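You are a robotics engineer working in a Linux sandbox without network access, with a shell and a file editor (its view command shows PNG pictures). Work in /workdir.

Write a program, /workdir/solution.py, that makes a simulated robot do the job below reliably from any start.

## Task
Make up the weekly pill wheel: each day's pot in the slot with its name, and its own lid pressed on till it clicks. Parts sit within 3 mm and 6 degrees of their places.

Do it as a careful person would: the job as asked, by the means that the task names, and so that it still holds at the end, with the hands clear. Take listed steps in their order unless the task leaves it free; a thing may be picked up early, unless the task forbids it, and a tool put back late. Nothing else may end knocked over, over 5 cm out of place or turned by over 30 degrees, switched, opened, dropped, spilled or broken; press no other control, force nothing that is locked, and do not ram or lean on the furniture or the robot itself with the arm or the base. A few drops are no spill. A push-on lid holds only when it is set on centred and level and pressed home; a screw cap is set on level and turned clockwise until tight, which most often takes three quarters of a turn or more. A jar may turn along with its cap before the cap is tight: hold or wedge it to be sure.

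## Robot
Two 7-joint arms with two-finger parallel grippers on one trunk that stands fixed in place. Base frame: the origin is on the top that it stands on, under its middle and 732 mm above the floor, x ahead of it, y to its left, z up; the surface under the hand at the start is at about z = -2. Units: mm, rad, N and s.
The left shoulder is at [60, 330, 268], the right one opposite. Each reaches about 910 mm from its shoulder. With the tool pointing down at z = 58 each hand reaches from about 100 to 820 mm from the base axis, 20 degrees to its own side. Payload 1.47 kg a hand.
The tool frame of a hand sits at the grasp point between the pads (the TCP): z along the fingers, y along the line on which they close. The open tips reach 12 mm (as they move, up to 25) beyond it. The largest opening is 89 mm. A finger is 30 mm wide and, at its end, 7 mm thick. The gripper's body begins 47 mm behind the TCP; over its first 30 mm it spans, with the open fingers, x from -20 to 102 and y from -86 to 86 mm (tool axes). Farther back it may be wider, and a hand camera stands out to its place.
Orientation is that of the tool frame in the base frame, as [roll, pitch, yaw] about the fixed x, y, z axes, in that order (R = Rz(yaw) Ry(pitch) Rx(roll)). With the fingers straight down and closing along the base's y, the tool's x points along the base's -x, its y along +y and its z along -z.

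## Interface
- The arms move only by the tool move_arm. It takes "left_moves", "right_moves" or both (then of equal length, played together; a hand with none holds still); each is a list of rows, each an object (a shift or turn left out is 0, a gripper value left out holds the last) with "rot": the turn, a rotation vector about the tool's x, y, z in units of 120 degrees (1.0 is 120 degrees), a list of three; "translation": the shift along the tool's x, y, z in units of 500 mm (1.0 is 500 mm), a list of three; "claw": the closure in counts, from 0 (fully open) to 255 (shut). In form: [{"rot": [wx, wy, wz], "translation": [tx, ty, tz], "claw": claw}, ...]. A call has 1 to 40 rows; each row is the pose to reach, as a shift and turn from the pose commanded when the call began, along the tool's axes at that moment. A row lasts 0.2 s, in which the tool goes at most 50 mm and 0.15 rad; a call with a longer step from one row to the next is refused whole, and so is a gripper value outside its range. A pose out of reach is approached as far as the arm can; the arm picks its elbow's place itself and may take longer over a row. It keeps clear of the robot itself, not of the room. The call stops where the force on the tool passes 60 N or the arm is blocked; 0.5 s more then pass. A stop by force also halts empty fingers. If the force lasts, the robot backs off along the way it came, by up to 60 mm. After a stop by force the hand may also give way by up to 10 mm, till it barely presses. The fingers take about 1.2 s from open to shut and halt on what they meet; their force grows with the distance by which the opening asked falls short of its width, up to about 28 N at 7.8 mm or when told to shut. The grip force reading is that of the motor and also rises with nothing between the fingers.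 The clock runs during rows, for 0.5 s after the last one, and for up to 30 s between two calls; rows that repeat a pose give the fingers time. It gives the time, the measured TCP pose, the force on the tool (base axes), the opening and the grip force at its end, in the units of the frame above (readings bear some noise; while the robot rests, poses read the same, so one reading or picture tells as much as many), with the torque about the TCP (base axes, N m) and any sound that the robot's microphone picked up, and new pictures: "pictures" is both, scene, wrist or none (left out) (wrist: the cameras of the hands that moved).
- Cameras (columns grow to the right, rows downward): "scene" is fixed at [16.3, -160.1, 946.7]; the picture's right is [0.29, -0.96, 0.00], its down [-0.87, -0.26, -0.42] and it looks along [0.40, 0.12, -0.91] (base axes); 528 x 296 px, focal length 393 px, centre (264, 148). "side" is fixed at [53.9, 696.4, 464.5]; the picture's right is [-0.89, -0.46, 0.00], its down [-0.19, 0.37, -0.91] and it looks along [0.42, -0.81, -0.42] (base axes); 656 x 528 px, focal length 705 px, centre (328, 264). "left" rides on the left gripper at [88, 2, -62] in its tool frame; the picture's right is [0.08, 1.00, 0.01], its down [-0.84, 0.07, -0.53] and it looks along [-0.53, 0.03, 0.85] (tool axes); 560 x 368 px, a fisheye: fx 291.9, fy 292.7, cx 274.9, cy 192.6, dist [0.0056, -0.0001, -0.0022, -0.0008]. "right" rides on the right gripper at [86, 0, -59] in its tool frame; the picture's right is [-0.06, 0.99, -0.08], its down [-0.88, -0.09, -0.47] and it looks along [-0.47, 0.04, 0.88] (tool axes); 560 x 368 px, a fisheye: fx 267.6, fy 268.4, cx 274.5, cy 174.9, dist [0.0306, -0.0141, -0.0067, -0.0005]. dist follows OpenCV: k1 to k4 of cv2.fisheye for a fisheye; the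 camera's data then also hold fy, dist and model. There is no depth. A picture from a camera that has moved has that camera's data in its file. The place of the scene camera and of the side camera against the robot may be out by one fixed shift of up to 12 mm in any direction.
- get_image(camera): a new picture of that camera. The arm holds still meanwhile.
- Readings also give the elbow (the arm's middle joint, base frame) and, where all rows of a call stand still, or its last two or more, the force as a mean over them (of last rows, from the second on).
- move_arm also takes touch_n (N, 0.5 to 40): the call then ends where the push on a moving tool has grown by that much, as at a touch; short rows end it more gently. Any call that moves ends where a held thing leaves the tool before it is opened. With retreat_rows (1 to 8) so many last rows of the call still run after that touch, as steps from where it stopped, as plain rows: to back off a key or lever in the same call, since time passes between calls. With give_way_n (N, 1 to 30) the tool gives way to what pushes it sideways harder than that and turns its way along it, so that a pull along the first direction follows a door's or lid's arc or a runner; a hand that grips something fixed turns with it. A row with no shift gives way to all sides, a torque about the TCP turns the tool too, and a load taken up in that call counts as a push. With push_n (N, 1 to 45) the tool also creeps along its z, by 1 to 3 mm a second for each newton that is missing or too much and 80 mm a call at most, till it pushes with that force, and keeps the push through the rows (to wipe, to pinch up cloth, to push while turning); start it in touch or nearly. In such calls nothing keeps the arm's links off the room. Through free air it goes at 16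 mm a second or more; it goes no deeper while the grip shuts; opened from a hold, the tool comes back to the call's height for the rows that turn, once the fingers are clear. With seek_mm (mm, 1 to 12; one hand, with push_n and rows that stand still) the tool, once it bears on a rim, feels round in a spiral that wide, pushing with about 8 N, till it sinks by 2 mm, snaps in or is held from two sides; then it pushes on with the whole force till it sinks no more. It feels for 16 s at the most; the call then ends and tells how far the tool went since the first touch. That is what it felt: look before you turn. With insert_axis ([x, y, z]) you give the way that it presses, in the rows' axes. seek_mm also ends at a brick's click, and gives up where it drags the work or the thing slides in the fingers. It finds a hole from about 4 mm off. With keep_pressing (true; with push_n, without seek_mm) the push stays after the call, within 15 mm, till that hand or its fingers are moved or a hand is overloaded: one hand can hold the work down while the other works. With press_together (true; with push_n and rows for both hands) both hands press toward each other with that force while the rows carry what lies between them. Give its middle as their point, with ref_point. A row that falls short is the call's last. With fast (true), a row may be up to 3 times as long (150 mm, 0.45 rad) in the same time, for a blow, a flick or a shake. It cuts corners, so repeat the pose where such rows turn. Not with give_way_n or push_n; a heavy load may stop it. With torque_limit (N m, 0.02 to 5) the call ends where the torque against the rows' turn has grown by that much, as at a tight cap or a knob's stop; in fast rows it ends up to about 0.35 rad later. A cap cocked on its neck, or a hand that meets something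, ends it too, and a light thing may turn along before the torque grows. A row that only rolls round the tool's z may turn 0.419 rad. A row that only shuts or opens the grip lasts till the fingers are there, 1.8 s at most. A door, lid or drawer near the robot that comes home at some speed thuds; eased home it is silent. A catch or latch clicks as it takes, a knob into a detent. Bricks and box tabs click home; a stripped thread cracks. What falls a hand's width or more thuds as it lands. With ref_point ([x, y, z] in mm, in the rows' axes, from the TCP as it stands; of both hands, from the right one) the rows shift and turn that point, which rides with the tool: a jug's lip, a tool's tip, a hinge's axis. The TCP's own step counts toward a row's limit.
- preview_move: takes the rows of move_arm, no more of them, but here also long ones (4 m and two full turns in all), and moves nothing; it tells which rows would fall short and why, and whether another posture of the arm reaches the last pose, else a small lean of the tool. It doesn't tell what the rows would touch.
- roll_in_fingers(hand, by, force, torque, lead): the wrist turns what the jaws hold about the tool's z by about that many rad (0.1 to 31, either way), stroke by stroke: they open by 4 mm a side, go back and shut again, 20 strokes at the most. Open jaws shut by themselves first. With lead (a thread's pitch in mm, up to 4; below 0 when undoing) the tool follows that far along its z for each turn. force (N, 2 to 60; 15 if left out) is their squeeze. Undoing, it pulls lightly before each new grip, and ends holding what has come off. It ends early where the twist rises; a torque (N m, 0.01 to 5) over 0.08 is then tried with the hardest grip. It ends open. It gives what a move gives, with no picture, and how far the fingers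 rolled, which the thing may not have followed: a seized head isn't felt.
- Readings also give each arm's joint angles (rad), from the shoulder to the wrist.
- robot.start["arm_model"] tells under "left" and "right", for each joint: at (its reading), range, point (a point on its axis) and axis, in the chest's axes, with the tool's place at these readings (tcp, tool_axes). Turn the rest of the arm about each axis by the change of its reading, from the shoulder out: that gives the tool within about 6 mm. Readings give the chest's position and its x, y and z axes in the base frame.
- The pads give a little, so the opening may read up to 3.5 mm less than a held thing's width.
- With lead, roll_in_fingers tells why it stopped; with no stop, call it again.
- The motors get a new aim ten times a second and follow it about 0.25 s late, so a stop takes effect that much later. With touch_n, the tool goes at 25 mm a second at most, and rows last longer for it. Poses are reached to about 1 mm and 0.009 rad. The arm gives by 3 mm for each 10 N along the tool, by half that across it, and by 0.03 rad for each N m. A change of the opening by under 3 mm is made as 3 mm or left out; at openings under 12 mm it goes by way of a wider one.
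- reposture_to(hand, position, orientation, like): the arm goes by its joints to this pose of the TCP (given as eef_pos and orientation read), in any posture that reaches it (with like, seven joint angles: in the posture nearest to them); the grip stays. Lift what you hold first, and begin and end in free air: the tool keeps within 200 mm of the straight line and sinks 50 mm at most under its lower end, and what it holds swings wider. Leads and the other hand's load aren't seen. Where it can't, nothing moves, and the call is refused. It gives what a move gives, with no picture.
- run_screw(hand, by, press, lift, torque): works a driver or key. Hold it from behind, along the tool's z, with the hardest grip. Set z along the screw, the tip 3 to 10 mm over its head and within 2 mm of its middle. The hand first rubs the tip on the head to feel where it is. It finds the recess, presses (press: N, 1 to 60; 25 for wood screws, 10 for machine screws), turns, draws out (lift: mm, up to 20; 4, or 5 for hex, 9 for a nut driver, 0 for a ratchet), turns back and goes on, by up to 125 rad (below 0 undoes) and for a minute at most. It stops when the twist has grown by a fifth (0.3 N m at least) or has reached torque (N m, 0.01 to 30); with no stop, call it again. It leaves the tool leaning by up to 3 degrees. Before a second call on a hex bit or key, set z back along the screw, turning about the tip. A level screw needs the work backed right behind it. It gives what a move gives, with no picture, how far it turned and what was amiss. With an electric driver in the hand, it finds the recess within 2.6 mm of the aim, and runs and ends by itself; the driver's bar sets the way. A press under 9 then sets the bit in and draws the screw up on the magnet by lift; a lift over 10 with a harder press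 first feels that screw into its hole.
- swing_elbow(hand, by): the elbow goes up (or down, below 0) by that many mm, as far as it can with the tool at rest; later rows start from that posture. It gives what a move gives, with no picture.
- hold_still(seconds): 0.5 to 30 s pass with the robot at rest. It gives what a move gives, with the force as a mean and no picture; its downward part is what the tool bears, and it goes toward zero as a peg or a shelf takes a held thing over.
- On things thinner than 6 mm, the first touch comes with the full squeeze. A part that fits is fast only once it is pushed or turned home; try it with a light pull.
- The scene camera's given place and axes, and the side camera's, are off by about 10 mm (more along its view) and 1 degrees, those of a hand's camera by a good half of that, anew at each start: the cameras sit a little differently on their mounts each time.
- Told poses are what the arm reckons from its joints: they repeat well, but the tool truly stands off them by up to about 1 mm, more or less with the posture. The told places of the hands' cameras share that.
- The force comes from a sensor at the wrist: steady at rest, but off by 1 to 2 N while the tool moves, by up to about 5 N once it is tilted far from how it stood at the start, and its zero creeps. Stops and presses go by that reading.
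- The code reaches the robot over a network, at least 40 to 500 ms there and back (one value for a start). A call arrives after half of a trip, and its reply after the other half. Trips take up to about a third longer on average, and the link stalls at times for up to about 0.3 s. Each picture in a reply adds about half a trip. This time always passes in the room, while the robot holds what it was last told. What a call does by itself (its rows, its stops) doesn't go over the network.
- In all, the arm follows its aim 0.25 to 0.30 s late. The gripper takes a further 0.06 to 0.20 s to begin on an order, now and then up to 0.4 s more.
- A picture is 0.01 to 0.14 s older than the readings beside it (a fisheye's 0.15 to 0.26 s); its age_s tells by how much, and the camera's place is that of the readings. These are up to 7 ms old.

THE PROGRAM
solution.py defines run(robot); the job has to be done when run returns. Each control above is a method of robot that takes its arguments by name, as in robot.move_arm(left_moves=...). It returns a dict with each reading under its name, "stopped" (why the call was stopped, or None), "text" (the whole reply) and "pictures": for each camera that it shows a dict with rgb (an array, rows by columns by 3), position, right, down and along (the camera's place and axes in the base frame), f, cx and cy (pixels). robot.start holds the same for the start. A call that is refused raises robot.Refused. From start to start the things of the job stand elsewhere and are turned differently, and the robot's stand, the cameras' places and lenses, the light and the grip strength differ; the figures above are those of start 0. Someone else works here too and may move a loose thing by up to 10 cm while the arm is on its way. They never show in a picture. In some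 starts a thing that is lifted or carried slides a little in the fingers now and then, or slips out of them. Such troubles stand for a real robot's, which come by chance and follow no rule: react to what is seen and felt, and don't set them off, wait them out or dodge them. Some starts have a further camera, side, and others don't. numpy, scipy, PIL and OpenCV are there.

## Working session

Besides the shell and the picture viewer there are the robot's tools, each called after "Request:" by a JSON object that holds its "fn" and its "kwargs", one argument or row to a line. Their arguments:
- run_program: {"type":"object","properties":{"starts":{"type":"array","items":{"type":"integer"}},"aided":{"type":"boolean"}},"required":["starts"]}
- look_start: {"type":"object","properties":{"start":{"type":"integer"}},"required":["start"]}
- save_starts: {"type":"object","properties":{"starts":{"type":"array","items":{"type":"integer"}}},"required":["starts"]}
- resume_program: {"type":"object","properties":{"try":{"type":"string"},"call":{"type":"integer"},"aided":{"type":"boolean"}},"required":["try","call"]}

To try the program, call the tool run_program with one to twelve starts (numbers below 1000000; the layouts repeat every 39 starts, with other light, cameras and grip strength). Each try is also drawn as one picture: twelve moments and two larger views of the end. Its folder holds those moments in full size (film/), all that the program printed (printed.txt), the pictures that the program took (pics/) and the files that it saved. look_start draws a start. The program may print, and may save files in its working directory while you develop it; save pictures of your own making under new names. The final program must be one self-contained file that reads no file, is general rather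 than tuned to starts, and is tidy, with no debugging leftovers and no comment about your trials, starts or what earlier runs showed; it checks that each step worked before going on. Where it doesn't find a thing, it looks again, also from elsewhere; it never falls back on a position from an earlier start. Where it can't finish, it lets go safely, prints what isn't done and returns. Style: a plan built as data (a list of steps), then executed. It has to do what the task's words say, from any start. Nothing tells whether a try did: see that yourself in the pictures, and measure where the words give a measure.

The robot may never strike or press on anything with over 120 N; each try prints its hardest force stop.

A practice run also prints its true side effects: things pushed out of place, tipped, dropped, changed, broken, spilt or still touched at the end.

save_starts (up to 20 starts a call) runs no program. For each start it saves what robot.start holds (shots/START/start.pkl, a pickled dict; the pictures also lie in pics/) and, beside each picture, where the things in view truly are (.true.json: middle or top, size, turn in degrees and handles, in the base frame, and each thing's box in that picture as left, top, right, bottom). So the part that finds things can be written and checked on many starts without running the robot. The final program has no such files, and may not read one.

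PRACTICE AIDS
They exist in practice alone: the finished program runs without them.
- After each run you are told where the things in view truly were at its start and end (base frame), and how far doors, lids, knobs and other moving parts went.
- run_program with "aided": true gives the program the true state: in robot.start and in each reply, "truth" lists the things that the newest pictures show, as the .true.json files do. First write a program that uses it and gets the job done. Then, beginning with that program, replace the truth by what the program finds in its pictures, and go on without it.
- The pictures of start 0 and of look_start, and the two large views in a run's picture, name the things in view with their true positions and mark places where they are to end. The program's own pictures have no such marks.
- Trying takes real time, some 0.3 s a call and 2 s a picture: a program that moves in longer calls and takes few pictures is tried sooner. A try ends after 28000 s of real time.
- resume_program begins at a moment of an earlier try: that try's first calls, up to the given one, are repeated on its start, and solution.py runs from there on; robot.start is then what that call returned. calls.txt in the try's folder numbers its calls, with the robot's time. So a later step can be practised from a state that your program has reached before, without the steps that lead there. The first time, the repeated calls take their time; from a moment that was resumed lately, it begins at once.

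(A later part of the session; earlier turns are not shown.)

```bash
cd /workdir && sed -n 1,330p src/60_job.py
```

```text
# ----------------------------------------------------------------------------------------- the job

LOOKOUTS = ((170, 480, 0.1), (400, 480, 0.5), (420, 280, 0.5), (420, 80, 0.5), (190, 130, 0.1))
FAR_LOOKOUTS = ((280, 300, 0.2), (60, 560, 0.2), (300, 650, 0.5), (560, 420, 0.8), (560, 160, 0.8), (300, 0, 0.4),
                (400, -220, 0.5), (200, -130, 0.3))
CALIBRATION_LOOKS = ((-1, 0, 300, 0.3), (-1, 0.55, 170, 0), (-1, 0, 165, 0), (1, 0, 165, 0), (1, 0.55, 170, 0), (1, 0, 300, 0.3))
DETOURS = ((-200, 900, 20), (220, 400, 20), (250, 320, 20), (-200, 900, 70), (220, 400, 70), (260, 260, 70), (240, 400, 200))
RESTS = ((250, 520, 340), (360, 330, 400), (420, 400, 450), (310, 300, 450), (430, 300, 370))
NUDGES = ((0, 0), (1.1, 0), (-1.1, 0), (0, 1.1), (0, -1.1))
STANDOFF, FREE_STEP, LOADED_STEP, ON_RIM = 80.0, 45.0, 30.0, 4.5


@dataclass(eq=False)
class Grasp:
    """A way to take a part: local is the tool in the part's frame, hold the squeezed part in the tool's."""
    name: tuple
    local: np.ndarray
    hold: np.ndarray
    width: float
    gap: float
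    depth: float
    cost: float
    exact: bool


def cheapest(options, count):
    """The first few of the possible options, each of which begins with its cost, without those costs."""
    return [rest for cost, *rest in sorted(options, key=lambda option: option[0])[:count] if cost < math.inf]


def lowest_point(tool, gap):
    return carry_points(tool, hand_balls(gap)[:, :3])[:, 2].min()


@lru_cache(maxsize=None)
def grasps_for(kind, scale):
    """A pot is taken by its long wall, which leaves its neighbours room, or round its body; a lid by its knob."""
    leans = [*itertools.product((0, -0.15, 0.15, -0.3, 0.3), (0, -0.15, 0.15, -0.3, 0.3, -0.45, 0.45, -0.6, 0.6))]
    if kind == "pot":
        grips = [("wall", (HALF_DEPTH - WALL / 2, 0), math.pi / 2, WALL, 3.4, 15, leans[:1]),
                 ("body", (0, 0), math.pi / 2, 2 * HALF_DEPTH, 10, 22, leans),
                 ("corners", (HALF_DEPTH - 3, 0), 0, LONG_SIDE, 8, 22, leans[:9])]
    else:
        grips = [(name, (KNOB_X, KNOB_TOP), heading, 2 * half, 7, KNOB_TOP - PLATE - 1.5, leans)
                 for name, heading, half in (("sides", 0, KNOB_HALF[1]), ("ends", math.pi / 2, KNOB_HALF[0]))]
    grasps = []
    for (name, (x, top), heading, width, spare, depth, ways), flip in itertools.product(grips, (0, 1)):
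        for across, along in ways:
            gap, middle = width * scale + spare + depth * abs(across), shift(x * scale, 0, (top - depth / 3) * scale)
            square = middle @ pointing_down((0, 0, 0), heading + flip * math.pi) @ turn(y=along)
            axes = square @ turn(x=across)
            advance = shift(z=((top - depth) * scale - lowest_point(axes, gap)) / axes[2, 2])
            cost = 25 * abs(across) + 8 * abs(along) + {"ends": 0.3, "corners": 2}.get(name, 0)
            grasps.append(Grasp((name, flip, across, along), axes @ advance, inv(square @ advance), width * scale, gap,
                                depth * scale, cost, width < 20 and across == along == 0))
    return grasps


def righting_grasps(shape, scale, pose):
    """Grasps round a part that has fallen over; the more they come from its top, the less they cost."""
    body, (low, high) = shape.solids[0], np.percentile(carry_points(pose, shape.corners)[:, 2], (0, 100))
    grips = [("body", 0, 0, 2 * HALF_DEPTH * scale, 0), ("corners", 1, (HALF_DEPTH - 2) * scale, LONG_SIDE * scale, 3)]
    leans = itertools.product((0, -0.2, 0.2), np.arange(-7, 8) * 0.15)
    for (name, axis, x, width, cost), sign, (across, along) in itertools.product(grips, (-1, 1), leans):
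        closing, gap = sign * pose[:3, axis], width + 8 + 20 * abs(across)
        if abs(closing[2]) < 0.75:
            down = unit(closing * closing[2] - UP)
            middle = carry_points(pose, (x, 0, 0.4 * body.bottom + 0.6 * body.top))
            axes = frame(np.c_[np.cross(closing, down), closing, down], middle) @ turn(y=along) @ turn(x=across)
            tool = axes @ shift(z=min(12 - tip_reach(gap), (low + 1 - lowest_point(axes, gap)) / axes[2, 2]))
            local, depth = inv(pose) @ tool, min(30, (lowest_point(tool, gap) - high) / axes[2, 2])
            cost += 12 * (math.pi - tilt_of(local)) + 3 * (local[2, 0] < 0) + 60 * abs(across)
            if carry_points(inv(tool), middle)[2] < tip_reach(gap) + 3:
                yield Grasp((name, sign, across, along), local, inv(local), width, gap, depth, cost, False)


@dataclass
class Load:
    """What an arm holds; hold is the part's pose in the tool frame, origin the tool pose that took it."""
    arm: Arm
    part: Part
    grasp: Grasp
    hold: np.ndarray
    origin: np.ndarray

    @property
    def pose(self):
        return self.arm.pose @ self.hold

    def is_held(self):
        return self.arm.gap > 0.5 * self.grasp.width and "left the tool" not in str(self.arm.reply["stopped"])


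class Job:
    def __init__(self, robot):
        self.arms = [Arm(robot, "right"), Arm(robot, "left")]
        self.bench = Bench([arm.column for arm in self.arms])
        self.load = None

    # Getting about

    def routes(self, arm, start, goal, gap, load=None):
        """Ways from start to goal that keep the hand and its load clear of things, the shortest first."""
        balls, obstacles = hand_balls(gap), self.bench.obstacles(load and load.part)
        if load:
            corners = carry_points(load.hold, self.bench.shape(load.part.kind).corners)
            balls = np.vstack([balls, np.c_[corners, np.zeros(len(corners))]])

        def drawn_in(tool, near, far, rise):
            out = np.r_[np.clip(tool[0, 3], near, far), tool[1, 3]] - arm.column
            return frame(tool[:3, :3], (*(arm.column + unit(out) * np.clip(norm(out), 240, 580)), tool[2, 3] + rise))

        needed, tight = min(14, *clearance([start, goal], balls, obstacles)) - 3, []
        for detour in (None, *DETOURS):
            vias = [drawn_in(tool, *detour) for tool in (start, goal)] if detour else []
            room = clearance(arm.sweep([start, *vias, goal], 15), balls, obstacles).min()
            path = arm.sweep([start, *vias, goal], LOADED_STEP if load else FREE_STEP)
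            if room >= needed:
                yield path
            elif room > min(needed, 3):
                tight.append(path)
        yield from tight

    def travel(self, arm, goal, gap=None):
        load = self.load if self.load and self.load.arm is arm else None
        for path in itertools.islice(self.routes(arm, arm.aim, goal, max(arm.gap, gap or 0), load), 4):
            if arm.reaches(path):
                return arm.go(path, gap)
        raise Trouble(f"the {arm.name} arm has no clear way to its goal")

    def park(self, arm):
        if not arm.parked:
            rests = [pointing_down((x, arm.side * y, z), arm.side * 0.6) for x, y, z in RESTS]
            self.travel(arm, rests[0], 0)
            if arm.contortion > 0.9 and any(map(arm.straighten_at, rests)):
                self.travel(arm, rests[0])
            arm.parked = True

    def make_way_for(self, arm):
        for other in self.arms:
            if other is not arm:
                self.park(other)

    def look_from(self, arm, tools):
        """The views from those of the tool poses that can be reached."""
        self.make_way_for(arm)
        views = []
        for tool in tools:
            try:
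                self.travel(arm, tool, None if self.load else 0)
            except Trouble:
                continue
            views.append(arm.look())
        return views

    def look_out(self, arm, lookouts):
        return self.look_from(arm, [arm.aiming(np.array([x, y * arm.side, 0]), 0, pitch, 310) for x, y, pitch in lookouts])

    def arms_for(self, point):
        """The arms whose cameras can be trusted, the one that is best placed for this point first."""
        return sorted((arm for arm in self.arms if arm.calibrated), key=lambda arm: abs(norm(point[:2] - arm.column) - 380))

    def look_over(self, point, distance):
        """Two views of the point from different sides."""
        views = {}
        for arm in [self.load.arm] if self.load else self.arms_for(point):
            pitch = np.interp(norm(point[:2] - arm.column), (150, 400, 650), (0, 0.35, 0.55))
            for more, side in itertools.product((0, -0.3, 0.3), (-1, 1)):
                if side not in views:
                    tool = arm.aiming(point, arm.bearing(point) + 0.4 * side, pitch + more, distance, (0.3 * side, -0.1))
                    views.update((side, view) for view in self.look_from(arm, [tool]))
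        return list(views.values())

    # Finding things

    def find_wheel(self):
        for arm in self.arms:
            if self.bench.wheel is None and arm.pose[2, 3] < 310:
                arm.line(frame(arm.aim[:3, :3], (*arm.aim[:2, 3], 320)), FREE_STEP)
        lookouts = FAR_LOOKOUTS[:3] + LOOKOUTS if self.bench.views else LOOKOUTS
        views = self.bench.views = [view for arm in self.arms for view in self.look_out(arm, lookouts)]
        if not views:
            raise Trouble("the table could not be looked over")
        self.bench.wheel, self.bench.scale = spot_wheel(views, ((0, 680), (-450, 550)), 20, (0.9, 1.0, 1.1))
        nearest, farthest = sorted(self.arms, key=lambda arm: norm(self.bench.wheel[:2, 3] - arm.column))
        self.calibrate(nearest)
        try:
            self.calibrate(farthest)
        except Trouble as trouble:
            print(f"Working with the {nearest.name} arm alone: {trouble}")
            self.bench.views = [view for view in self.bench.views if view.camera is nearest.camera]
        self.bench.fixtures.append(find_leaflet(self.bench.views, self.bench.wheel, self.bench.table))

    def calibrate(self, arm, tries=3):
        bench, centre = self.bench, self.bench.wheel[:3, 3]
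        out = np.r_[centre[:2] - arm.column, 0]
        lean = np.interp(norm(out), (150, 300, 520, 750), (0.4, 0, 0, -0.6)) * unit(np.cross(UP, out))
        tools = [shift(*centre) @ turn(*lean)
                 @ arm.aiming(np.zeros(3), azimuth(out) + side * arm.side * math.pi / 2, pitch, distance, (off, -off))
                 for side, pitch, distance, off in CALIBRATION_LOOKS]
        views = self.look_from(arm, tools)
        if len(views) < 5:
            raise Trouble(f"the {arm.name} hand cannot look at the wheel from all sides")
        try:
            bench.wheel, scale = calibrate_on_wheel(views, bench.wheel)
        except Trouble:
            if tries == 1:
                raise
            bench.wheel, _ = spot_wheel(views[-1:], around(centre, 240), centre[2], (0.9, 1.0, 1.1))
            return self.calibrate(arm, tries - 1)
        bench.scale = (scale + bench.scale) / 2 if any(other.calibrated for other in self.arms) else scale
        bench.views += views
        arm.calibrated = True

    def follow_wheel(self, view, held):
        """Checks where the wheel stands, looking round for it if need be; tells whether it is still in place."""
        moved = self.bench.track_wheel([view], held)
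        if moved is None:
            views = self.look_over(self.bench.wheel[:3, 3], 300)
            if not views or self.bench.track_wheel(views) is None:
                raise Trouble("the wheel cannot be found")
        return moved is not None and moved < 6

    def find_parts(self):
        self.bench.find_parts()
        for part in self.bench.parts.values():
            if part.pose is None:
                sightings = self.sightings(part, self.bench.views, TABLE_TOP)
                part.pose = next((seen.pose for seen in sightings if seen.support > 0.4), None)

    def sightings(self, part, views, area):
        """What may be the part in these views, after a closer look where there is doubt."""
        for seen in self.bench.search(part, views, area)[:2] if views else ():
            place = seen.pose[:3, 3]
            closer = self.look_over(place, 200) if seen.support < 0.55 or tilt_of(seen.pose) > TUMBLED else ()
            for again in self.bench.search(part, closer, around(place, 70))[:1] if closer else [seen]:
                if norm(again.pose[:3, 3] - place) < 5:
                    again.support = max(again.support, (again.support + seen.support) / 2)
                yield again

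    def searches(self, part):
        """(views, area) round the place where the part was last, then all over the table."""
        if part.last_place is not None:
            place = np.r_[part.last_place[:2], self.bench.table + 20]
            yield self.look_over(place, 260), around(place, 180)
        for lookouts, arm in itertools.product((LOOKOUTS, FAR_LOOKOUTS), self.arms):
            if arm.calibrated:
                yield self.look_out(arm, lookouts), TABLE_TOP

    def find_again(self, part):
        """Looks for a part that has gone; places where it has already been sought in vain count for less."""
        found = []
        for seen in (seen for search in self.searches(part) for seen in self.sightings(part, *search)):
            seen.support -= 0.08 * sum(norm(seen.pose[:3, 3] - place) < 10 for place in part.sought)
            found.append(seen)
            if seen.support > 0.44:
                break
        if not found:
            raise Trouble(f"{part} cannot be found")
        part.pose = max(found, key=lambda seen: seen.support).pose
        part.sought.append(part.pose[:3, 3])

    # Picking up

    def strain(self, arm, tool, gap, obstacles=()):
        """How awkward this pose and the way down to it are; infinite if they are out of the question."""
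        radius, roll, balls = arm.wrist_radius(tool), abs(arm.roll_for(tool)), hand_balls(gap)
        knuckles = carry_points(tool, [(0, side * (gap / 2 + 23), -40) for side in (-1, 1)])[:, :2]
        if not 170 < radius < 700 or roll > 3.0 or any(norm(knuckles - a.column, axis=1).min() < 104 for a in self.arms):
            return math.inf
        tools = [tool @ shift(z=-back) for back in (0, 20, 45, STANDOFF)]
        fingers, body = (clearance(tools, balls[pick], obstacles).min() for pick in (balls[:, 3] == 0, balls[:, 3] > 0))
        if fingers < 0 or body < 2:
            return math.inf
        camera_height = carry_points(tool, balls[0, :3])[2] - balls[0, 3] - self.bench.table
        across_trunk = 260 - tool[0, 3] - arm.side * tool[1, 3]
        excesses = ((0.4, 4 - fingers), (0.15, 20 - body), (0.05, 75 - camera_height), (3, roll - 2.3),
                    (0.02, radius - 580), (0.05, 215 - radius), (0.2, 185 - radius), (0.02, across_trunk))
        return sum(weight * max(0, excess) for weight, excess in excesses)

    def serving(self, part):
        """How awkward it is at the wheel, for each (arm, grasp) in which the part can be put in its place."""
        bench, seat = self.bench, self.bench.seat(part.day)
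        obstacles = bench.obstacles(part, bench.parts["pot", part.day])
        return {(arm, grasp): (self.strain(arm, seat @ inv(grasp.hold), grasp.gap, obstacles)
                               + 2 * part.balked.count((arm.name, grasp.name)))
                for arm in self.arms_for(seat[:3, 3]) for grasp in grasps_for(part.kind, bench.scale) if grasp.exact}

    def choose_grasp(self, part, regrasp_cost):
        """The easiest (arm, grasp, path to it, whether it also serves at the wheel) that is in reach."""
        bench, options, shape = self.bench, [], self.bench.shape(part.kind)
        pose = shift(z=max(0, bench.table - carry_points(part.pose, shape.corners)[:, 2].min())) @ part.pose
        tumbled = tilt_of(pose) > TUMBLED
        grasps = righting_grasps(shape, bench.scale, pose) if tumbled else grasps_for(part.kind, bench.scale)
        near, serving = bench.obstacles(part), self.serving(part)
        for arm, grasp in itertools.product(self.arms_for(pose[:3, 3]), grasps):
            taking, leaving = pose @ grasp.local, bench.seat(part.day) @ inv(grasp.hold)
            cost = grasp.cost + self.strain(arm, taking, grasp.gap, near)
            cost += 0.4 * arm.parked + 1.5 * part.tried.count((arm.name, grasp.name)) ** 2
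            swing = abs(arm.roll_for(taking) - arm.roll_for(leaving))
            options += [(cost + regrasp_cost, arm, grasp, False),
                        (cost + serving.get((arm, grasp), math.inf) + 0.15 * swing, arm, grasp, True)]
        for arm, grasp, direct in cheapest(options, 60):
            self.make_way_for(arm)
            taking, above = pose @ grasp.local, pose @ grasp.local @ shift(z=-STANDOFF)
            legs = [next(self.routes(arm, arm.aim, above, grasp.gap), None), [taking @ shift(z=4)], [above]]
            if direct:
                load = Load(arm, part, grasp, grasp.hold, taking)
                legs += [next(self.routes(arm, above, self.over_seat(load), grasp.width, load), None),
                         [bench.seat(part.day) @ inv(grasp.hold)]]
            if None not in legs and arm.reaches(*legs):
                return arm, grasp, legs[0], direct
            if direct:
                part.balked.append((arm.name, grasp.name))
        part.lose(pose)
        self.stand_clear()
        raise Trouble(f"{part} is out of reach")

    def sight(self, part, views, doubt):
        """Refines the pose of a loose part, and makes sure that the last view still shows it there."""
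        fit = self.bench.fit(part, part.pose, doubt, views)
        latest = self.bench.fit(part, fit.pose, SLIGHT_DOUBT, views[-1:]) if len(views) > 1 else fit
        if fit.support < 0.3 or latest.support < 0.2 or norm((fit.pose - part.pose)[:3, 3]) > 12:
            part.lose(part.pose)
            raise Trouble(f"{part} is not where it was seen")
        part.pose = fit.pose

    def pick_up(self, part, regrasp_cost):
        """Takes the part; tells whether it can go to the wheel in this grasp."""
        if part.pose is not None and len(part.tried) > 1:
```

```bash
cd /workdir && sed -n 331,620p src/60_job.py
```

```text
            part.lose(part.pose)
        if part.pose is None:
            self.find_again(part)
        arm, grasp, path, direct = self.choose_grasp(part, regrasp_cost)
        part.tried.append((arm.name, grasp.name))
        arm.go(path, grasp.gap)
        views = [arm.look()]
        self.sight(part, views, (2.5, 2.5, 1.5, 0.06, 0.06, 0.06))
        arm.line(part.pose @ grasp.local @ shift(z=-grasp.depth - 14), 15)
        self.sight(part, [*views, arm.look()], (1.5, 1.5, 1.5, 0.05, 0.05, 0.04))
        taking = part.pose @ grasp.local
        entry = taking @ shift(z=-grasp.depth - 6)
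        arm.move([*straight(arm.aim, entry, 4), entry, *straight(entry, taking, 4)], touch_n=4)
        if -(inv(taking) @ arm.pose)[2, 3] > 0.35 * grasp.depth:
            raise Trouble(f"the fingers did not get down round {part}")
        arm.grip(0)
        if abs(arm.gap - grasp.width) > 1.2 + 0.15 * grasp.width:
            arm.grip(grasp.gap)
            raise Trouble(f"the fingers did not get hold of {part}")
        self.load = Load(arm, part, grasp, inv(arm.pose) @ taking @ grasp.hold, taking)
        part.tried, part.sought = [], []
        arm.line(arm.aim @ shift(z=-STANDOFF), 16)
        self.check_grip()
        return direct

    def check_grip(self):
        if not self.load.is_held():
            raise Trouble(f"{self.load.part} has slipped out of the fingers")

    def look_at_load(self):
        """Takes a picture and measures how the part sits in the fingers, in which it may have slid down."""
        self.check_grip()
        load, view = self.load, self.load.arm.look()
        pivot = inv(load.pose) @ shift(*carry_points(load.arm.pose, (0, 0, tip_reach(load.grasp.width))))
        steady, slid = (self.bench.fit(load.part, shift(z=-drop) @ load.pose, doubt, [view], pivot) for drop, doubt in (
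            (0, (0.5, 0.5, 0.6, 0.006, 0.006, 0.01)), (3, (0.5, 0.5, 2, 0.01, 0.01, 0.01))))
        fit = slid if slid.support > steady.support + 0.12 else steady
        if fit.support > 0.25 and norm((fit.pose - load.pose)[:2, 3]) < 2.5:
            load.hold = inv(load.arm.pose) @ fit.pose
        return view

    # Putting down

    def over_seat(self, load):
        height = (POT_HEIGHT if load.part.kind == "pot" else PLUG) * self.bench.scale + 14
        if any(part.home and part.kind == "lid" for part in self.bench.parts.values()) or load.part.kind == "lid":
            height += KNOB_TOP * self.bench.scale
        return shift(z=height) @ self.bench.seat(load.part.day) @ inv(load.hold)

    def line_up(self):
        """Brings the load over its seat and looks at both; gives the tool pose that seats the load."""
        load, bench = self.load, self.bench
        for _ in range(4):
            self.travel(load.arm, self.over_seat(load))
            view = self.look_at_load()
            held = [(load.pose, bench.shape(load.part.kind).solids)]
            if self.follow_wheel(view, held):
                seat, pot = bench.seat(load.part.day), bench.parts["pot", load.part.day]
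                if load.part is not pot:
                    fit = bench.fit(pot, seat, (0.6, 0.6, 0.2, 0.002, 0.002, 0.015), [view], held=held)
                    if fit.support < 0.15:
                        self.confirm_seated(pot)
                        self.travel(load.arm, self.over_seat(load))
                    seat = levelled(fit.pose) if fit.support > 0.35 else seat
                return seat @ inv(load.hold)
        raise Trouble("the wheel does not keep still")

    def lower(self, goal, forces, enough):
        """Feels down to goal, going on harder after a touch that comes too early; gives the height that is left."""
        arm, entry = self.load.arm, shift(z=FRAME_HEIGHT + 3) @ goal
        above = frame(goal[:3, :3], (*goal[:2, 3], max(arm.aim[2, 3], entry[2, 3])))
        start = [*straight(arm.aim, above, 3), *straight(above, entry, 5), entry]
        for force in forces:
            touched = arm.move([*start, *straight(start[-1], shift(z=-6) @ goal, 2)], touch_n=force)
            self.check_grip()
            if not touched and arm.push < 2.5:
                raise Trouble(f"{self.load.part} did not meet its seat")
            left, start = (arm.pose - goal)[2, 3], [arm.aim]
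            if not enough < left < (FRAME_HEIGHT + 4 if force == forces[0] else ON_RIM):
                break
        return left

    def insert(self, forces, enough):
        """Lowers the load into its seat; where it catches on the rim, tries a little to each side."""
        load = self.load
        load.part.balked.append((load.arm.name, load.grasp.name))
        goal = self.line_up()
        for nudge in NUDGES:
            left = self.lower(goal @ shift(*nudge), forces, enough)
            if left < ON_RIM:
                return
            if left > FRAME_HEIGHT + 2:
                load.arm.line(shift(z=5) @ load.arm.pose)
        raise Trouble(f"{load.part} did not go down into its place")

    def let_go(self):
        load, self.load = self.load, None
        load.part.pose = load.pose
        load.arm.grip(load.grasp.gap)
        self.back_off(load.arm)

    def back_off(self, arm):
        """Draws the hand back along its fingers, and on up until it is above everything on the table."""
        top, pose = self.bench.table + (150 if self.load else 135), arm.pose
        if pose[2, 3] < top - 5:
            back = pose @ shift(z=-min(STANDOFF, top - pose[2, 3]))
            arm.move([*straight(arm.aim, back, 14), *straight(back, shift(z=top - back[2, 3]) @ back, 20)])

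    def settings(self, load):
        """(cost, tool pose) for setting the load down on free spots, as upright as the hand's lean allows."""
        bench, corners, gap = self.bench, self.bench.shape(load.part.kind).corners, load.grasp.gap
        spots, serving, obstacles = bench.free_spots(load.part), self.serving(load.part), bench.obstacles(load.part)
        for yaw in np.arange(-4, 4) * math.pi / 4:
            standing = turn(z=azimuth(bench.seat(load.part.day)[:, 0]) + yaw) @ shift(z=-corners[:, 2].min())
            upright = standing @ inv(load.hold)
            lean, axis = math.pi - tilt_of(upright), unit(np.cross(UP, upright[:3, 2]))
            for rank, spot in enumerate(spots):
                onward = min(25, *(cost + self.strain(arm, shift(*spot) @ standing @ grasp.local, grasp.gap)
                                   for (arm, grasp), cost in serving.items()))
                cost = onward + 0.15 * rank + 0.2 * abs(yaw) + norm(spot[:2] - load.pose[:2, 3]) / 300
                for tilt in {max(0, lean - limit) for limit in (0.7, 0.9, 1.05, 1.2)}:
                    tool = turn(*axis * tilt) @ upright
                    foot, fingertip = carry_points(tool @ load.hold, corners)[:, 2].min(), lowest_point(tool, gap)
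                    tool = shift(*spot) @ shift(z=-min(foot, fingertip)) @ tool
                    strain = self.strain(load.arm, shift(z=3) @ tool, gap, obstacles)
                    yield cost + strain + 30 * tilt + 0.5 * max(0, foot - fingertip), tool

    def set_aside(self):
        """Sets the load down where it is easy to take again or, failing that, where it was taken."""
        load, arm, failed = self.load, self.load.arm, []
        self.look_at_load()
        for tool, in [*cheapest(self.settings(load), 60), [load.origin]]:
            if sum(norm(tool[:2, 3] - place) < 40 for place in failed) < 3:
                path = next(self.routes(arm, arm.aim, shift(z=65) @ tool, arm.gap, load), None)
                in_reach = path and arm.reaches(path, [shift(z=-5) @ tool])
                if in_reach and self.set_down(path, tool):
                    return
                failed += [tool[:2, 3]] * (3 if in_reach else 1)
        raise Trouble(f"there is no room to set {load.part} down")

    def set_down(self, path, tool):
        """Goes along the path and feels down to the tool pose; lets go only if the load has come down."""
        arm, part, low = self.load.arm, self.load.part, shift(z=12) @ tool
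        stopped = arm.move(path)
        self.check_grip()
        if not stopped and norm((arm.pose - tool)[:2, 3]) < 8:
            touched = arm.move([*straight(arm.aim, low, 5), *straight(low, shift(z=-5) @ tool, 2)], touch_n=3)
            self.check_grip()
            if (arm.pose - tool)[2, 3] < (22 if touched else 3):
                self.let_go()
                if tilt_of(part.pose) > 0.15:
                    part.lose(part.pose)
                return True
        self.back_off(arm)
        return False

    def take(self, part):
        """Gets the part into a hand in a grasp that serves at the wheel."""
        for regrasp_cost in (6, 12, 24, 48):
            if self.load is None and self.pick_up(part, regrasp_cost):
                return
            self.set_aside()
        raise Trouble(f"{part} cannot be taken in a way that serves at the wheel")

    def sits_home(self, part, views, doubt):
        seat = self.bench.seat(part.day)
        fit = self.bench.fit(part, seat, doubt, views) if views else Fit(seat)
        off = untwist(inv(seat) @ fit.pose)
        return fit.support > 0.25 and norm(off[:3]) < 2.8 and norm(off[3:]) < 0.09

    def confirm_seated(self, pot, views=()):
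        seat, doubt = self.bench.seat(pot.day), (1.5, 1.5, 2, 0.04, 0.04, 0.04)
        pot.home = self.sits_home(pot, views, doubt) or self.sits_home(pot, self.look_over(seat[:3, 3], 220), doubt)
        if not pot.home:
            pot.lose(seat)
            raise Trouble(f"{pot} does not sit in its slot")

    def seat_pot(self, day):
        pot = self.bench.parts["pot", day]
        self.take(pot)
        arm = self.load.arm
        self.insert((4, 7, 10, 12), 1.8)
        self.let_go()
        view = arm.look()
        self.follow_wheel(view, [(pot.pose, self.bench.shape("pot").solids)])
        self.confirm_seated(pot, [view])

    def click_lid(self, day):
        lid = self.bench.parts["lid", day]
        if not self.bench.parts["pot", day].home:
            self.seat_pot(day)
        self.take(lid)
        arm = self.load.arm
        arm.sounds.clear()
        self.insert((4, 7), 3.6)
        for force in (12, 24, 36, 45, 45):
            if force == 12 or "snap" not in " ".join(arm.sounds):
                arm.move([arm.aim] * 5, push_n=force)
        arm.move(straight(arm.aim, arm.pose, 4))
        if "snap" not in " ".join(arm.sounds):
            raise Trouble(f"{lid} did not click")
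        self.let_go()
        lid.home = True

    def look_wheel_over(self):
        views = self.look_over(self.bench.wheel[:3, 3] + POT_HEIGHT * UP, 200)
        if not views or self.bench.track_wheel(views) is None:
            raise Trouble("the wheel is not seen clearly")
        lids = [self.bench.parts["lid", day] for day in range(7)]
        for lid in lids:
            if lid.home and not self.sits_home(lid, views, (0.8, 0.8, 0.4, 0.01, 0.01, 0.02)):
                raise Trouble(f"{lid} has clicked, but is not seen in its place")

    # Carrying out the plan

    def recover(self):
        """After trouble: notes what has slipped out of the fingers, and raises the hands."""
        load = self.load
        if load and not load.is_held():
            pose = load.pose
            self.let_go()
            load.part.lose(pose)
        if self.bench.wheel is not None:
            for arm in self.arms:
                self.back_off(arm)
                if arm.contortion > 1.8 and not self.load:
                    self.park(arm)

    def attempt(self, step):
        for _ in range(step.tries):
            try:
                self.recover()
                step.action(self, *step.details)
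                return True
            except Trouble as trouble:
                print(f"Trying to {step.title}: {trouble}")
        return False

    def work_through(self, steps):
        """Carries the steps out; gives the titles of those that are not done."""
        undone = []
        for step in steps:
            if step.needs in undone or not self.attempt(step):
                undone.append(step.title)
        return undone

    def stand_clear(self):
        if self.load:
            try:
                self.set_aside()
            except Trouble:
                arm = self.load.arm
                arm.move(straight(arm.aim, shift(z=self.bench.table + 20 - arm.aim[2, 3]) @ arm.aim, 4), touch_n=3)
                self.let_go()
        for arm in self.arms:
            self.park(arm)


@dataclass
class Step:
    """needs is the title of a step that has to be done first; a closing step ends every round of work."""
    title: str
    action: callable
    details: tuple = ()
    needs: str = None
    tries: int = 6
    closing: bool = False


PLAN = [
    Step("find the wheel", Job.find_wheel, tries=2),
    Step("find the pots and lids", Job.find_parts, needs="find the wheel", tries=1),
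    *(Step(f"seat the {name} pot", Job.seat_pot, (day,), "find the wheel") for day, name in enumerate(DAYS)),
    *(Step(f"click the {name} lid on", Job.click_lid, (day,), f"seat the {name} pot") for day, name in enumerate(DAYS)),
    Step("check the finished wheel", Job.look_wheel_over, needs="find the wheel", tries=2, closing=True),
    Step("take the hands clear", Job.stand_clear, closing=True),
]


def run(robot):
    job = Job(robot)
    undone = job.work_through(PLAN)
    for _ in range(2):
        if undone:
            undone = job.work_through([step for step in PLAN if step.title in undone or step.closing])
    print("Not done: " + "; ".join(undone) if undone else "The pill wheel is made up.")
```

```bash
cd /workdir && cat src/10_geometry.py src/30_finding.py
```

```text
"""Makes up the weekly pill wheel: every pot into its day's slot, then every lid onto its pot.

The hand cameras are calibrated on the wheel, the parts are found by fitting their known shapes to
the pictures, and every grasp, insertion and click is checked before the next step begins.
Lengths are in mm, angles in rad; poses are 4 x 4 matrices in the base frame.
"""
import itertools
import math
from dataclasses import dataclass, field
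from functools import lru_cache

import cv2
import numpy as np
from scipy import ndimage
from scipy.optimize import least_squares, linear_sum_assignment
from scipy.spatial import ConvexHull
from scipy.spatial.transform import Rotation

DAYS = ("Monday", "Tuesday", "Wednesday", "Thursday", "Friday", "Saturday", "Sunday")
DAY_RGB = np.array([(145, 53, 50), (170, 98, 50), (173, 146, 48), (50, 110, 62),
                    (46, 78, 136), (94, 62, 124), (186, 117, 147)], np.float32)

# Shapes at scale 1. A part's origin is the middle of the plane where pot and lid meet; its x points
# to the long side and its z up. The wheel's origin is the middle of the slots' floor, x to Monday.
SECTOR = 2 * math.pi / 7
HALF_DEPTH, HALF_WIDTH, POT_HEIGHT, WALL = 16.95, 18.15, 32.0, 3.1
LONG_SIDE = 2 * (HALF_WIDTH + HALF_DEPTH * math.tan(SECTOR / 2))
PLUG, PLATE, KNOB_TOP, KNOB_X, KNOB_HALF = 6.0, 2.8, 15.1, -5.4, (8.2, 5.75)
DISC_RADIUS, DISC_HEIGHT, FRAME_HEIGHT = 90.0, 24.0, 10.0
HUB, SLOT_MIDDLE, RIM_INNER, RIM_OUTER = 25.5, 43.1, 60.7, 64.3
LABEL_INNER, LABEL_OUTER, LABEL_HALF = 67.0, 84.7, 22.1

UP = np.array([0.0, 0.0, 1.0])
inv = np.linalg.inv
norm = np.linalg.norm


class Trouble(Exception):
    """A step did not work out; the message says how."""


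# ---------------------------------------------------------------------------------------- geometry

def wrap(angle):
    return (angle + math.pi) % (2 * math.pi) - math.pi


def unit(vectors):
    return vectors / (norm(vectors, axis=-1, keepdims=True) + 1e-9)


def azimuth(vector):
    return math.atan2(vector[1], vector[0])


def frame(axes=np.eye(3), origin=(0, 0, 0)):
    pose = np.eye(4)
    pose[:3, :3], pose[:3, 3] = axes, origin
    return pose


def shift(x=0.0, y=0.0, z=0.0):
    return frame(origin=(x, y, z))


def turn(x=0.0, y=0.0, z=0.0):
    return frame(cv2.Rodrigues(np.array([x, y, z], float))[0])


def twist(six):
    return shift(*six[:3]) @ turn(*six[3:])


def untwist(pose):
    return np.r_[pose[:3, 3], Rotation.from_matrix(pose[:3, :3]).as_rotvec()]


def carry_points(pose, points):
    return np.asarray(points) @ pose[:3, :3].T + pose[:3, 3]


def tilt_of(pose):
    return math.acos(np.clip(pose[2, 2], -1, 1))


def levelled(pose):
    return shift(*pose[:3, 3]) @ turn(z=azimuth(pose[:, 0]))


def pointing_down(position, heading):
    """The tool pose with the fingers straight down and the camera on the side given by heading."""
    return shift(*position) @ turn(z=heading) @ turn(x=math.pi)


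class Prism:
    """A convex upright prism over an anticlockwise outline."""

    def __init__(self, outline, bottom, top):
        self.outline, self.bottom, self.top = np.array(outline, float), bottom, top
        run = np.roll(self.outline, -1, 0) - self.outline
        sides = unit(np.c_[run[:, 1], -run[:, 0], np.zeros(len(run))])
        self.normals = np.vstack([sides, UP, -UP])
        self.offsets = np.r_[(sides[:, :2] * self.outline).sum(1), top, -bottom]
        self.corners = np.array([(*p, z) for z in (bottom, top) for p in self.outline])

    def edges(self):
        """Each edge in the form that Shape takes."""
        count = len(self.outline)
        for i in range(count):
            a, b, side = self.outline[i], self.outline[(i + 1) % count], self.normals[i]
            yield (*a, self.top), (*b, self.top), side, UP, None
            yield (*a, self.bottom), (*b, self.bottom), side, -UP, None
            if self.top - self.bottom > 5:
                yield (*a, self.bottom), (*a, self.top), side, self.normals[(i - 1) % count], None

    def hides(self, points, eye, margin):
        room = self.offsets + margin - points @ self.normals.T
        pace = (eye - points) @ self.normals.T
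        hit = room / np.where(abs(pace) < 1e-9, 1e-9, pace)
        return np.where(pace < 0, hit, 0).max(1) < np.where(pace >= 0, hit, 1).min(1)

    def distance(self, points):
        return (points @ self.normals.T - self.offsets).max(-1)


def box(x0, x1, y0, y1, z0, z1):
    return Prism([(x0, y0), (x1, y0), (x1, y1), (x0, y1)], z0, z1)


def trapezoid(inset=0.0):
    depth, width = HALF_DEPTH - inset, HALF_WIDTH - inset / math.cos(SECTOR / 2)
    flare = depth * math.tan(SECTOR / 2)
    return np.array([(-depth, flare - width), (depth, -flare - width),
                     (depth, width + flare), (-depth, width - flare)])


def along_outline(outline, height, step):
    return np.array([(*(a + (b - a) * t), height) for a, b in zip(outline, np.roll(outline, -1, 0))
                     for t in np.linspace(0.1, 0.9, max(2, int(norm(b - a) / step)))])


def chroma(rgb):
    """Colour without brightness: the length tells the saturation, the direction the hue."""
    axes = np.array([[2, -1, -1], [0, 3 ** 0.5, -3 ** 0.5]], np.float32).T / 6 ** 0.5
    return rgb @ axes / (rgb.mean(-1, keepdims=True) + 12)


class Shape:
    """Points along a thing's edges, with what a picture should show across each of them.

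    An edge is (start, end, normal, normal, inside), where inside is the way in which (brightness,
    chroma) changes on stepping onto the thing, or None for the thing's own colour.
    """

    def __init__(self, edges, solids, scale, step, skin=()):
        rows = []
        for a, b, first, second, inside in edges:
            a, b = np.array(a, float), np.array(b, float)
            length = norm(b - a)
            for t in np.linspace(1.2 / length, 1 - 1.2 / length, max(2, int(length / step))):
                rows.append([(a + (b - a) * t) * scale, (b - a) / length, first, second,
                             np.zeros(3) if inside is None else inside])
        self.points, self.tangents, self.first, self.second, self.inside = np.array(rows).swapaxes(0, 1)
        self.tinted = ~self.inside.any(1)
        self.solids = [Prism(s.outline * scale, s.bottom * scale, s.top * scale) for s in solids]
        self.corners = np.vstack([s.corners for s in self.solids])
        self.skin = np.array(skin) * scale


BRIGHT = np.array([1.0, 0.0, 0.0])


def marking(a, b, inside, steepness=0.2):
    """An edge that is seen from above, with the outside on the right of the way from a to b."""
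    out = unit(np.cross(np.subtract(b, a), UP))
    return a, b, unit(UP + 0.01 * out), unit(UP + steepness * out), inside


@lru_cache(maxsize=None)
def shape_of(kind, scale, step=2.0):
    if kind == "pot":
        body = Prism(trapezoid(), 0.8 - POT_HEIGHT, 0)
        mouth = np.c_[trapezoid(WALL), np.zeros(4)]
        edges = [*body.edges(), *(marking(mouth[i], mouth[i - 1], BRIGHT, 0) for i in range(4))]
        return Shape(edges, [body], scale, step, along_outline(trapezoid(WALL / 2), 0, 3))
    if kind == "lid":
        plate, plug = Prism(trapezoid(), 0, PLATE), Prism(trapezoid(WALL + 1), -PLUG, 0)
        knob = box(KNOB_X - KNOB_HALF[0], KNOB_X + KNOB_HALF[0], -KNOB_HALF[1], KNOB_HALF[1], PLATE, KNOB_TOP)
        edges = [*plate.edges(), *(edge for edge in knob.edges() if edge[3][2] > -1)]
        edges += [(a, b, unit(0.6 * side - UP), -UP, None) for a, b, side, end, _ in plug.edges() if end[2] == -1]
        return Shape(edges, [plate, knob, plug], scale, step, along_outline(trapezoid(2.0), PLATE, 3))
    edges, solids, ridge = [], [], FRAME_HEIGHT - 1.4
    for day in range(7):
        slot, spoke = turn(z=-day * SECTOR)[:3, :3], turn(z=(0.5 - day) * SECTOR)[:3, :3]
        label = unit(np.r_[0.5, unit(chroma(DAY_RGB[day]))])
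        for axes, a, b, inside, steepness in (
                (slot, (LABEL_OUTER, 4 - LABEL_HALF, 0), (LABEL_OUTER, LABEL_HALF - 4, 0), label, 0),
                (slot, (LABEL_INNER, -LABEL_HALF, 0), (LABEL_OUTER, -LABEL_HALF, 0), label, 0),
                (slot, (LABEL_OUTER, LABEL_HALF, 0), (LABEL_INNER, LABEL_HALF, 0), label, 0),
                (slot, (RIM_INNER, 25, ridge), (RIM_INNER, -25, ridge), BRIGHT, 0.9),
                (slot, (RIM_OUTER, -28, ridge), (RIM_OUTER, 28, ridge), BRIGHT, 0.9),
                (slot, (HUB, -10, ridge - 1.1), (HUB, 10, ridge - 1.1), BRIGHT, 0.9),
                (spoke, (31, -1.6, ridge), (64, -1.6, ridge), BRIGHT, 0.9),
                (spoke, (64, 1.6, ridge), (31, 1.6, ridge), BRIGHT, 0.9)):
            edges.append(marking(axes @ a, axes @ b, inside, steepness))
        wall = [(r, side * r * math.tan(SECTOR / 2), 0)
                for r, side in ((RIM_INNER, -1), (RIM_OUTER, -1), (RIM_OUTER, 1), (RIM_INNER, 1))]
        solids.append(Prism((wall @ slot.T)[:, :2], 0, ridge))
    return Shape(edges, solids, scale, 2.5)


def tip_reach(gap):
    """How far the fingertips stand beyond the TCP at this opening."""
    return float(np.interp(gap, (0, 10, 20, 30, 42, 54, 70, 89), (24.3, 24.9, 25.1, 24.8, 23.8, 22.2, 18.6, 12)))


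def finger_solids(gap):
    """Pads, ribs and knuckles in the tool frame."""
    tip, solids = tip_reach(gap), []
    for side in (-1, 1):
        for half, thick, low, high in ((15, 6.5, 45, 0), (8, 13, 45, 2), (15, 42, 75, 45)):
            y0, y1 = sorted((side * gap / 2, side * (gap / 2 + thick)))
            solids.append(box(-half, half, y0, y1, tip - low, tip - high))
    return solids


# ----------------------------------------------------------------------------------- finding things

TABLE_TOP = ((-120, 750), (-650, 780))
LEAFLET_WIDTH = 435
TUMBLED = 0.8  # the tilt from which a part counts as fallen over


def find_leaflet(views, wheel, table):
    """The card that leans behind the wheel, as (pose, solids): the plane on which the views agree."""
    across, up = np.meshgrid(np.arange(-420, 421, 5.0), np.arange(10, 150, 5.0))

    def agreement(pose, lean):
        points = carry_points(pose, np.dstack([up * math.sin(lean), across, up * math.cos(lean)]))
        total, squares, count = 0, 0, 0
        for view in views:
            pixels = view.project(points)
            grey, valid = np.log(view.colours(pixels).mean(-1) + 12), view.shows(pixels)
            grey = np.tanh(8 * (cv2.GaussianBlur(grey, (0, 0), 0.8) - cv2.GaussianBlur(grey, (0, 0), 2.5))) * valid
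            total, squares, count = total + grey, squares + grey ** 2, count + valid
        return (total ** 2 - squares) / (count * (count - 1) + 2)

    def merit(plane):
        return agreement(foot(*plane[:2]), plane[2]).mean()

    def foot(distance, yaw):
        return shift(wheel[0, 3] + distance, wheel[1, 3], table) @ turn(z=yaw)

    best = max(itertools.product(range(90, 400, 10), np.arange(-6, 7) * 0.07, [0.5]), key=merit)
    best = max((np.add(best, np.multiply(k, (4, 0.025, 0.06))) for k in itertools.product((-1, 0, 1), repeat=3)),
               key=merit)
    pose, lean = foot(*best[:2]), best[2]
    printed, marks = agreement(pose, lean)[7:].mean(0), across[0]
    gain, width = np.cumsum(printed - 0.15 * np.percentile(printed, 85)), marks - marks[:, None]
    spans = np.where(abs(width - LEAFLET_WIDTH) < 60, gain - gain[:, None], -math.inf)
    right, left = marks[list(np.unravel_index(spans.argmax(), spans.shape))]
    return pose @ turn(x=math.pi / 2), [Prism([(0, 0), (200, 0), (285 * math.tan(lean), 285)], -left, -right - 5)]


def blobs(views, area, level, tint=None):
    """Places where something colourful of a part's size stands out on this level, the plainest first."""
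    total, weights = 0, 0.15
    for view in views:
        rgb, valid, places = from_above(view, area, level + 18, 3.0)
        look = (appearance(rgb) * (0.4, 1, 1)).astype(np.float32)
        ground = cv2.medianBlur(np.clip(look * 70 + (0, 128, 128), 0, 255).astype(np.uint8), 31)
        odd = np.tanh(4 * norm(look - (ground - np.float32((0, 128, 128))) / 70, axis=2))
        if tint is not None:
            odd *= np.exp(-(wrap(np.arctan2(look[..., 2], look[..., 1]) - azimuth(tint)) / 0.45) ** 4)
        valid[valid] = view.unblocked(places[valid])
        weight = valid * unit(view.eye - places)[..., 2] ** 4
        total, weights = total + weight * odd * np.clip(norm(look[..., 1:], axis=2) * 6 - 0.5, 0, 1), weights + weight
    response = cv2.GaussianBlur(total / weights, (0, 0), 3.0) - 0.5 * cv2.GaussianBlur(total / weights, (0, 0), 8.0)
    peaks = (response == ndimage.maximum_filter(response, 11)) & (response > 0.08)
    return places[peaks][np.argsort(-response[peaks])]


@lru_cache(maxsize=None)
def tumbled_stances(kind):
    """The turns that lay a part on each of the other faces that it can rest on."""
    shape = shape_of(kind, 1.0)
    faces, stances = np.unique(ConvexHull(shape.corners).equations.round(4), axis=0), []
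    middles = shape.solids[0].corners.mean(0) + (-2 * UP, 2 * UP)
    for *normal, offset in faces:
        feet = middles - np.outer(middles @ normal + offset, normal)
        stance = turn(y=math.acos(-normal[2])) @ turn(z=-azimuth(normal))
        if (feet @ faces[:, :3].T + faces[:, 3]).max() < 0.02 and tilt_of(stance) > 1.3:
            stances.append(stance)
    return stances


def best_views(views, point, count):
    """The views that show the most of a thing at this point."""
    def worth(view):
        near = point + 18 * np.array([*itertools.product((-1, 0, 1), (-1, 0, 1), (0,))])
        seen = (view.shows(view.project(near)) & view.unblocked(near)).mean()
        return seen ** 2 * min(view.pixels_per_mm(point), 1.3) * unit(view.eye - point)[2]

    ranked = sorted(((worth(view), i) for i, view in enumerate(views)), reverse=True)
    return [views[i] for value, i in ranked[:count] if value > 0.4 * ranked[0][0]]


def rough_poses(shape, stances, views, place, level, tint, others):
    """For each way of standing and each turn, the best shift about this place: (merit, pose), best first."""
    shifts = np.array([*itertools.product(range(-14, 15, 2), range(-14, 15, 2), (0, 6))], float)
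    normals = np.array([(math.cos(a), math.sin(a)) for a in np.arange(16) * math.pi / 8], np.float32)
    tables = []
    for view in views:
        zoom = max(1.0, view.pixels_per_mm(place))
        corner = view.project(place) - 60 * zoom
        look = appearance(view.colours(corner + zoom * np.dstack(np.meshgrid(range(121), range(121)))))
        look = cv2.GaussianBlur(np.dstack([look, unlikeness(look, tint)]).astype(np.float32), (0, 0), 0.9)
        change = np.moveaxis(3.5 * np.stack(np.gradient(look, axis=(1, 0)), -1) @ normals.T, -1, 0)
        size = norm(change[..., :3], axis=-1)
        aligned = (size / (size.max(0) + 1e-6)) ** 6
        kinds = np.stack([0.7 * size, np.maximum(-1.3 * change[..., 3], 0.25 * size), np.maximum(-change[..., 0], 0)])
        tables.append((view, corner, zoom, aligned * kinds ** 2 / (kinds ** 2 + 0.16 ** 2)))
    found = []
    for stance, yaw in itertools.product(stances, np.arange(30) * math.pi / 15):
        corners = carry_points(stance, shape.corners)
        middle = (corners.min(0) + corners.max(0)) / 2
        pose = shift(*place[:2], level) @ turn(z=yaw) @ shift(*-middle[:2], -corners[:, 2].min()) @ stance
        merit, weight = np.zeros(len(shifts)), 10.0
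        for view, corner, zoom, evidence in tables:
            drawn = sketch(view, shape, pose, others)
            if drawn is not None:
                spots = (drawn.pixels[..., None] + drawn.flow @ shifts.T - corner[:, None]) / zoom
                columns, rows = np.clip(spots + 0.5, 0, 120).astype(int).swapaxes(0, 1)
                kind = np.where(drawn.crease, 0, np.where(drawn.outline, 1, 2))
                way = np.round(np.arctan2(drawn.across[:, 1], drawn.across[:, 0]) * 8 / math.pi + 8 * drawn.outline)
                trust = np.where(drawn.crease, 0.5, 1.0)
                merit += trust @ evidence[kind[:, None], way.astype(int)[:, None] % 16, rows, columns]
                weight += trust.sum()
        found.append((merit.max() / weight, shift(*shifts[merit.argmax()]) @ pose))
    return sorted(found, key=lambda entry: -entry[0])


@dataclass
class Sighting:
    kind: str
    pose: np.ndarray
    support: float
    tint: np.ndarray


def tint_at(views, points, others=()):
    """The typical colour of the points; a sheen pales a colour, so the richer samples count."""
    samples = [np.zeros((1, 2))]
    for view in views:
        pixels = view.project(points)
        samples.append(chroma(view.colours(pixels))[view.shows(pixels) & view.unblocked(points, others)])
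    samples = np.vstack(samples)
    richness = norm(samples, axis=1)
    return np.median(samples[richness >= np.percentile(richness, 40)], axis=0)


def sight_part(views, place, level, scale, stances, tint=None, others=()):
    """The pot or lid that best explains what is seen at this place, if any."""
    views, fits = best_views(views, place, 4), []
    if tint is None:
        tint = tint_at(views, place + np.array([*itertools.product(range(-12, 13, 3), range(-12, 13, 3), (0,))]))
    for kind, ways in stances.items():
        rough = rough_poses(shape_of(kind, scale, 4.0), ways, views[:2], place, level, tint, others)
        for merit, pose in rough[:3 + len(ways)]:
            if merit > 0.22:
                fit = fit_shape(shape_of(kind, scale), pose, (3, 3, 3, 0.15, 0.15, 0.12), views, tint, others=others)
                fits.append((fit.support * fit.count / (fit.count + 15), kind, fit.pose))
    if not fits:
        return None
    support, kind, pose = max(fits, key=lambda entry: entry[0])
    return Sighting(kind, pose, support, tint_at(views, carry_points(pose, shape_of(kind, scale).skin), others))
```

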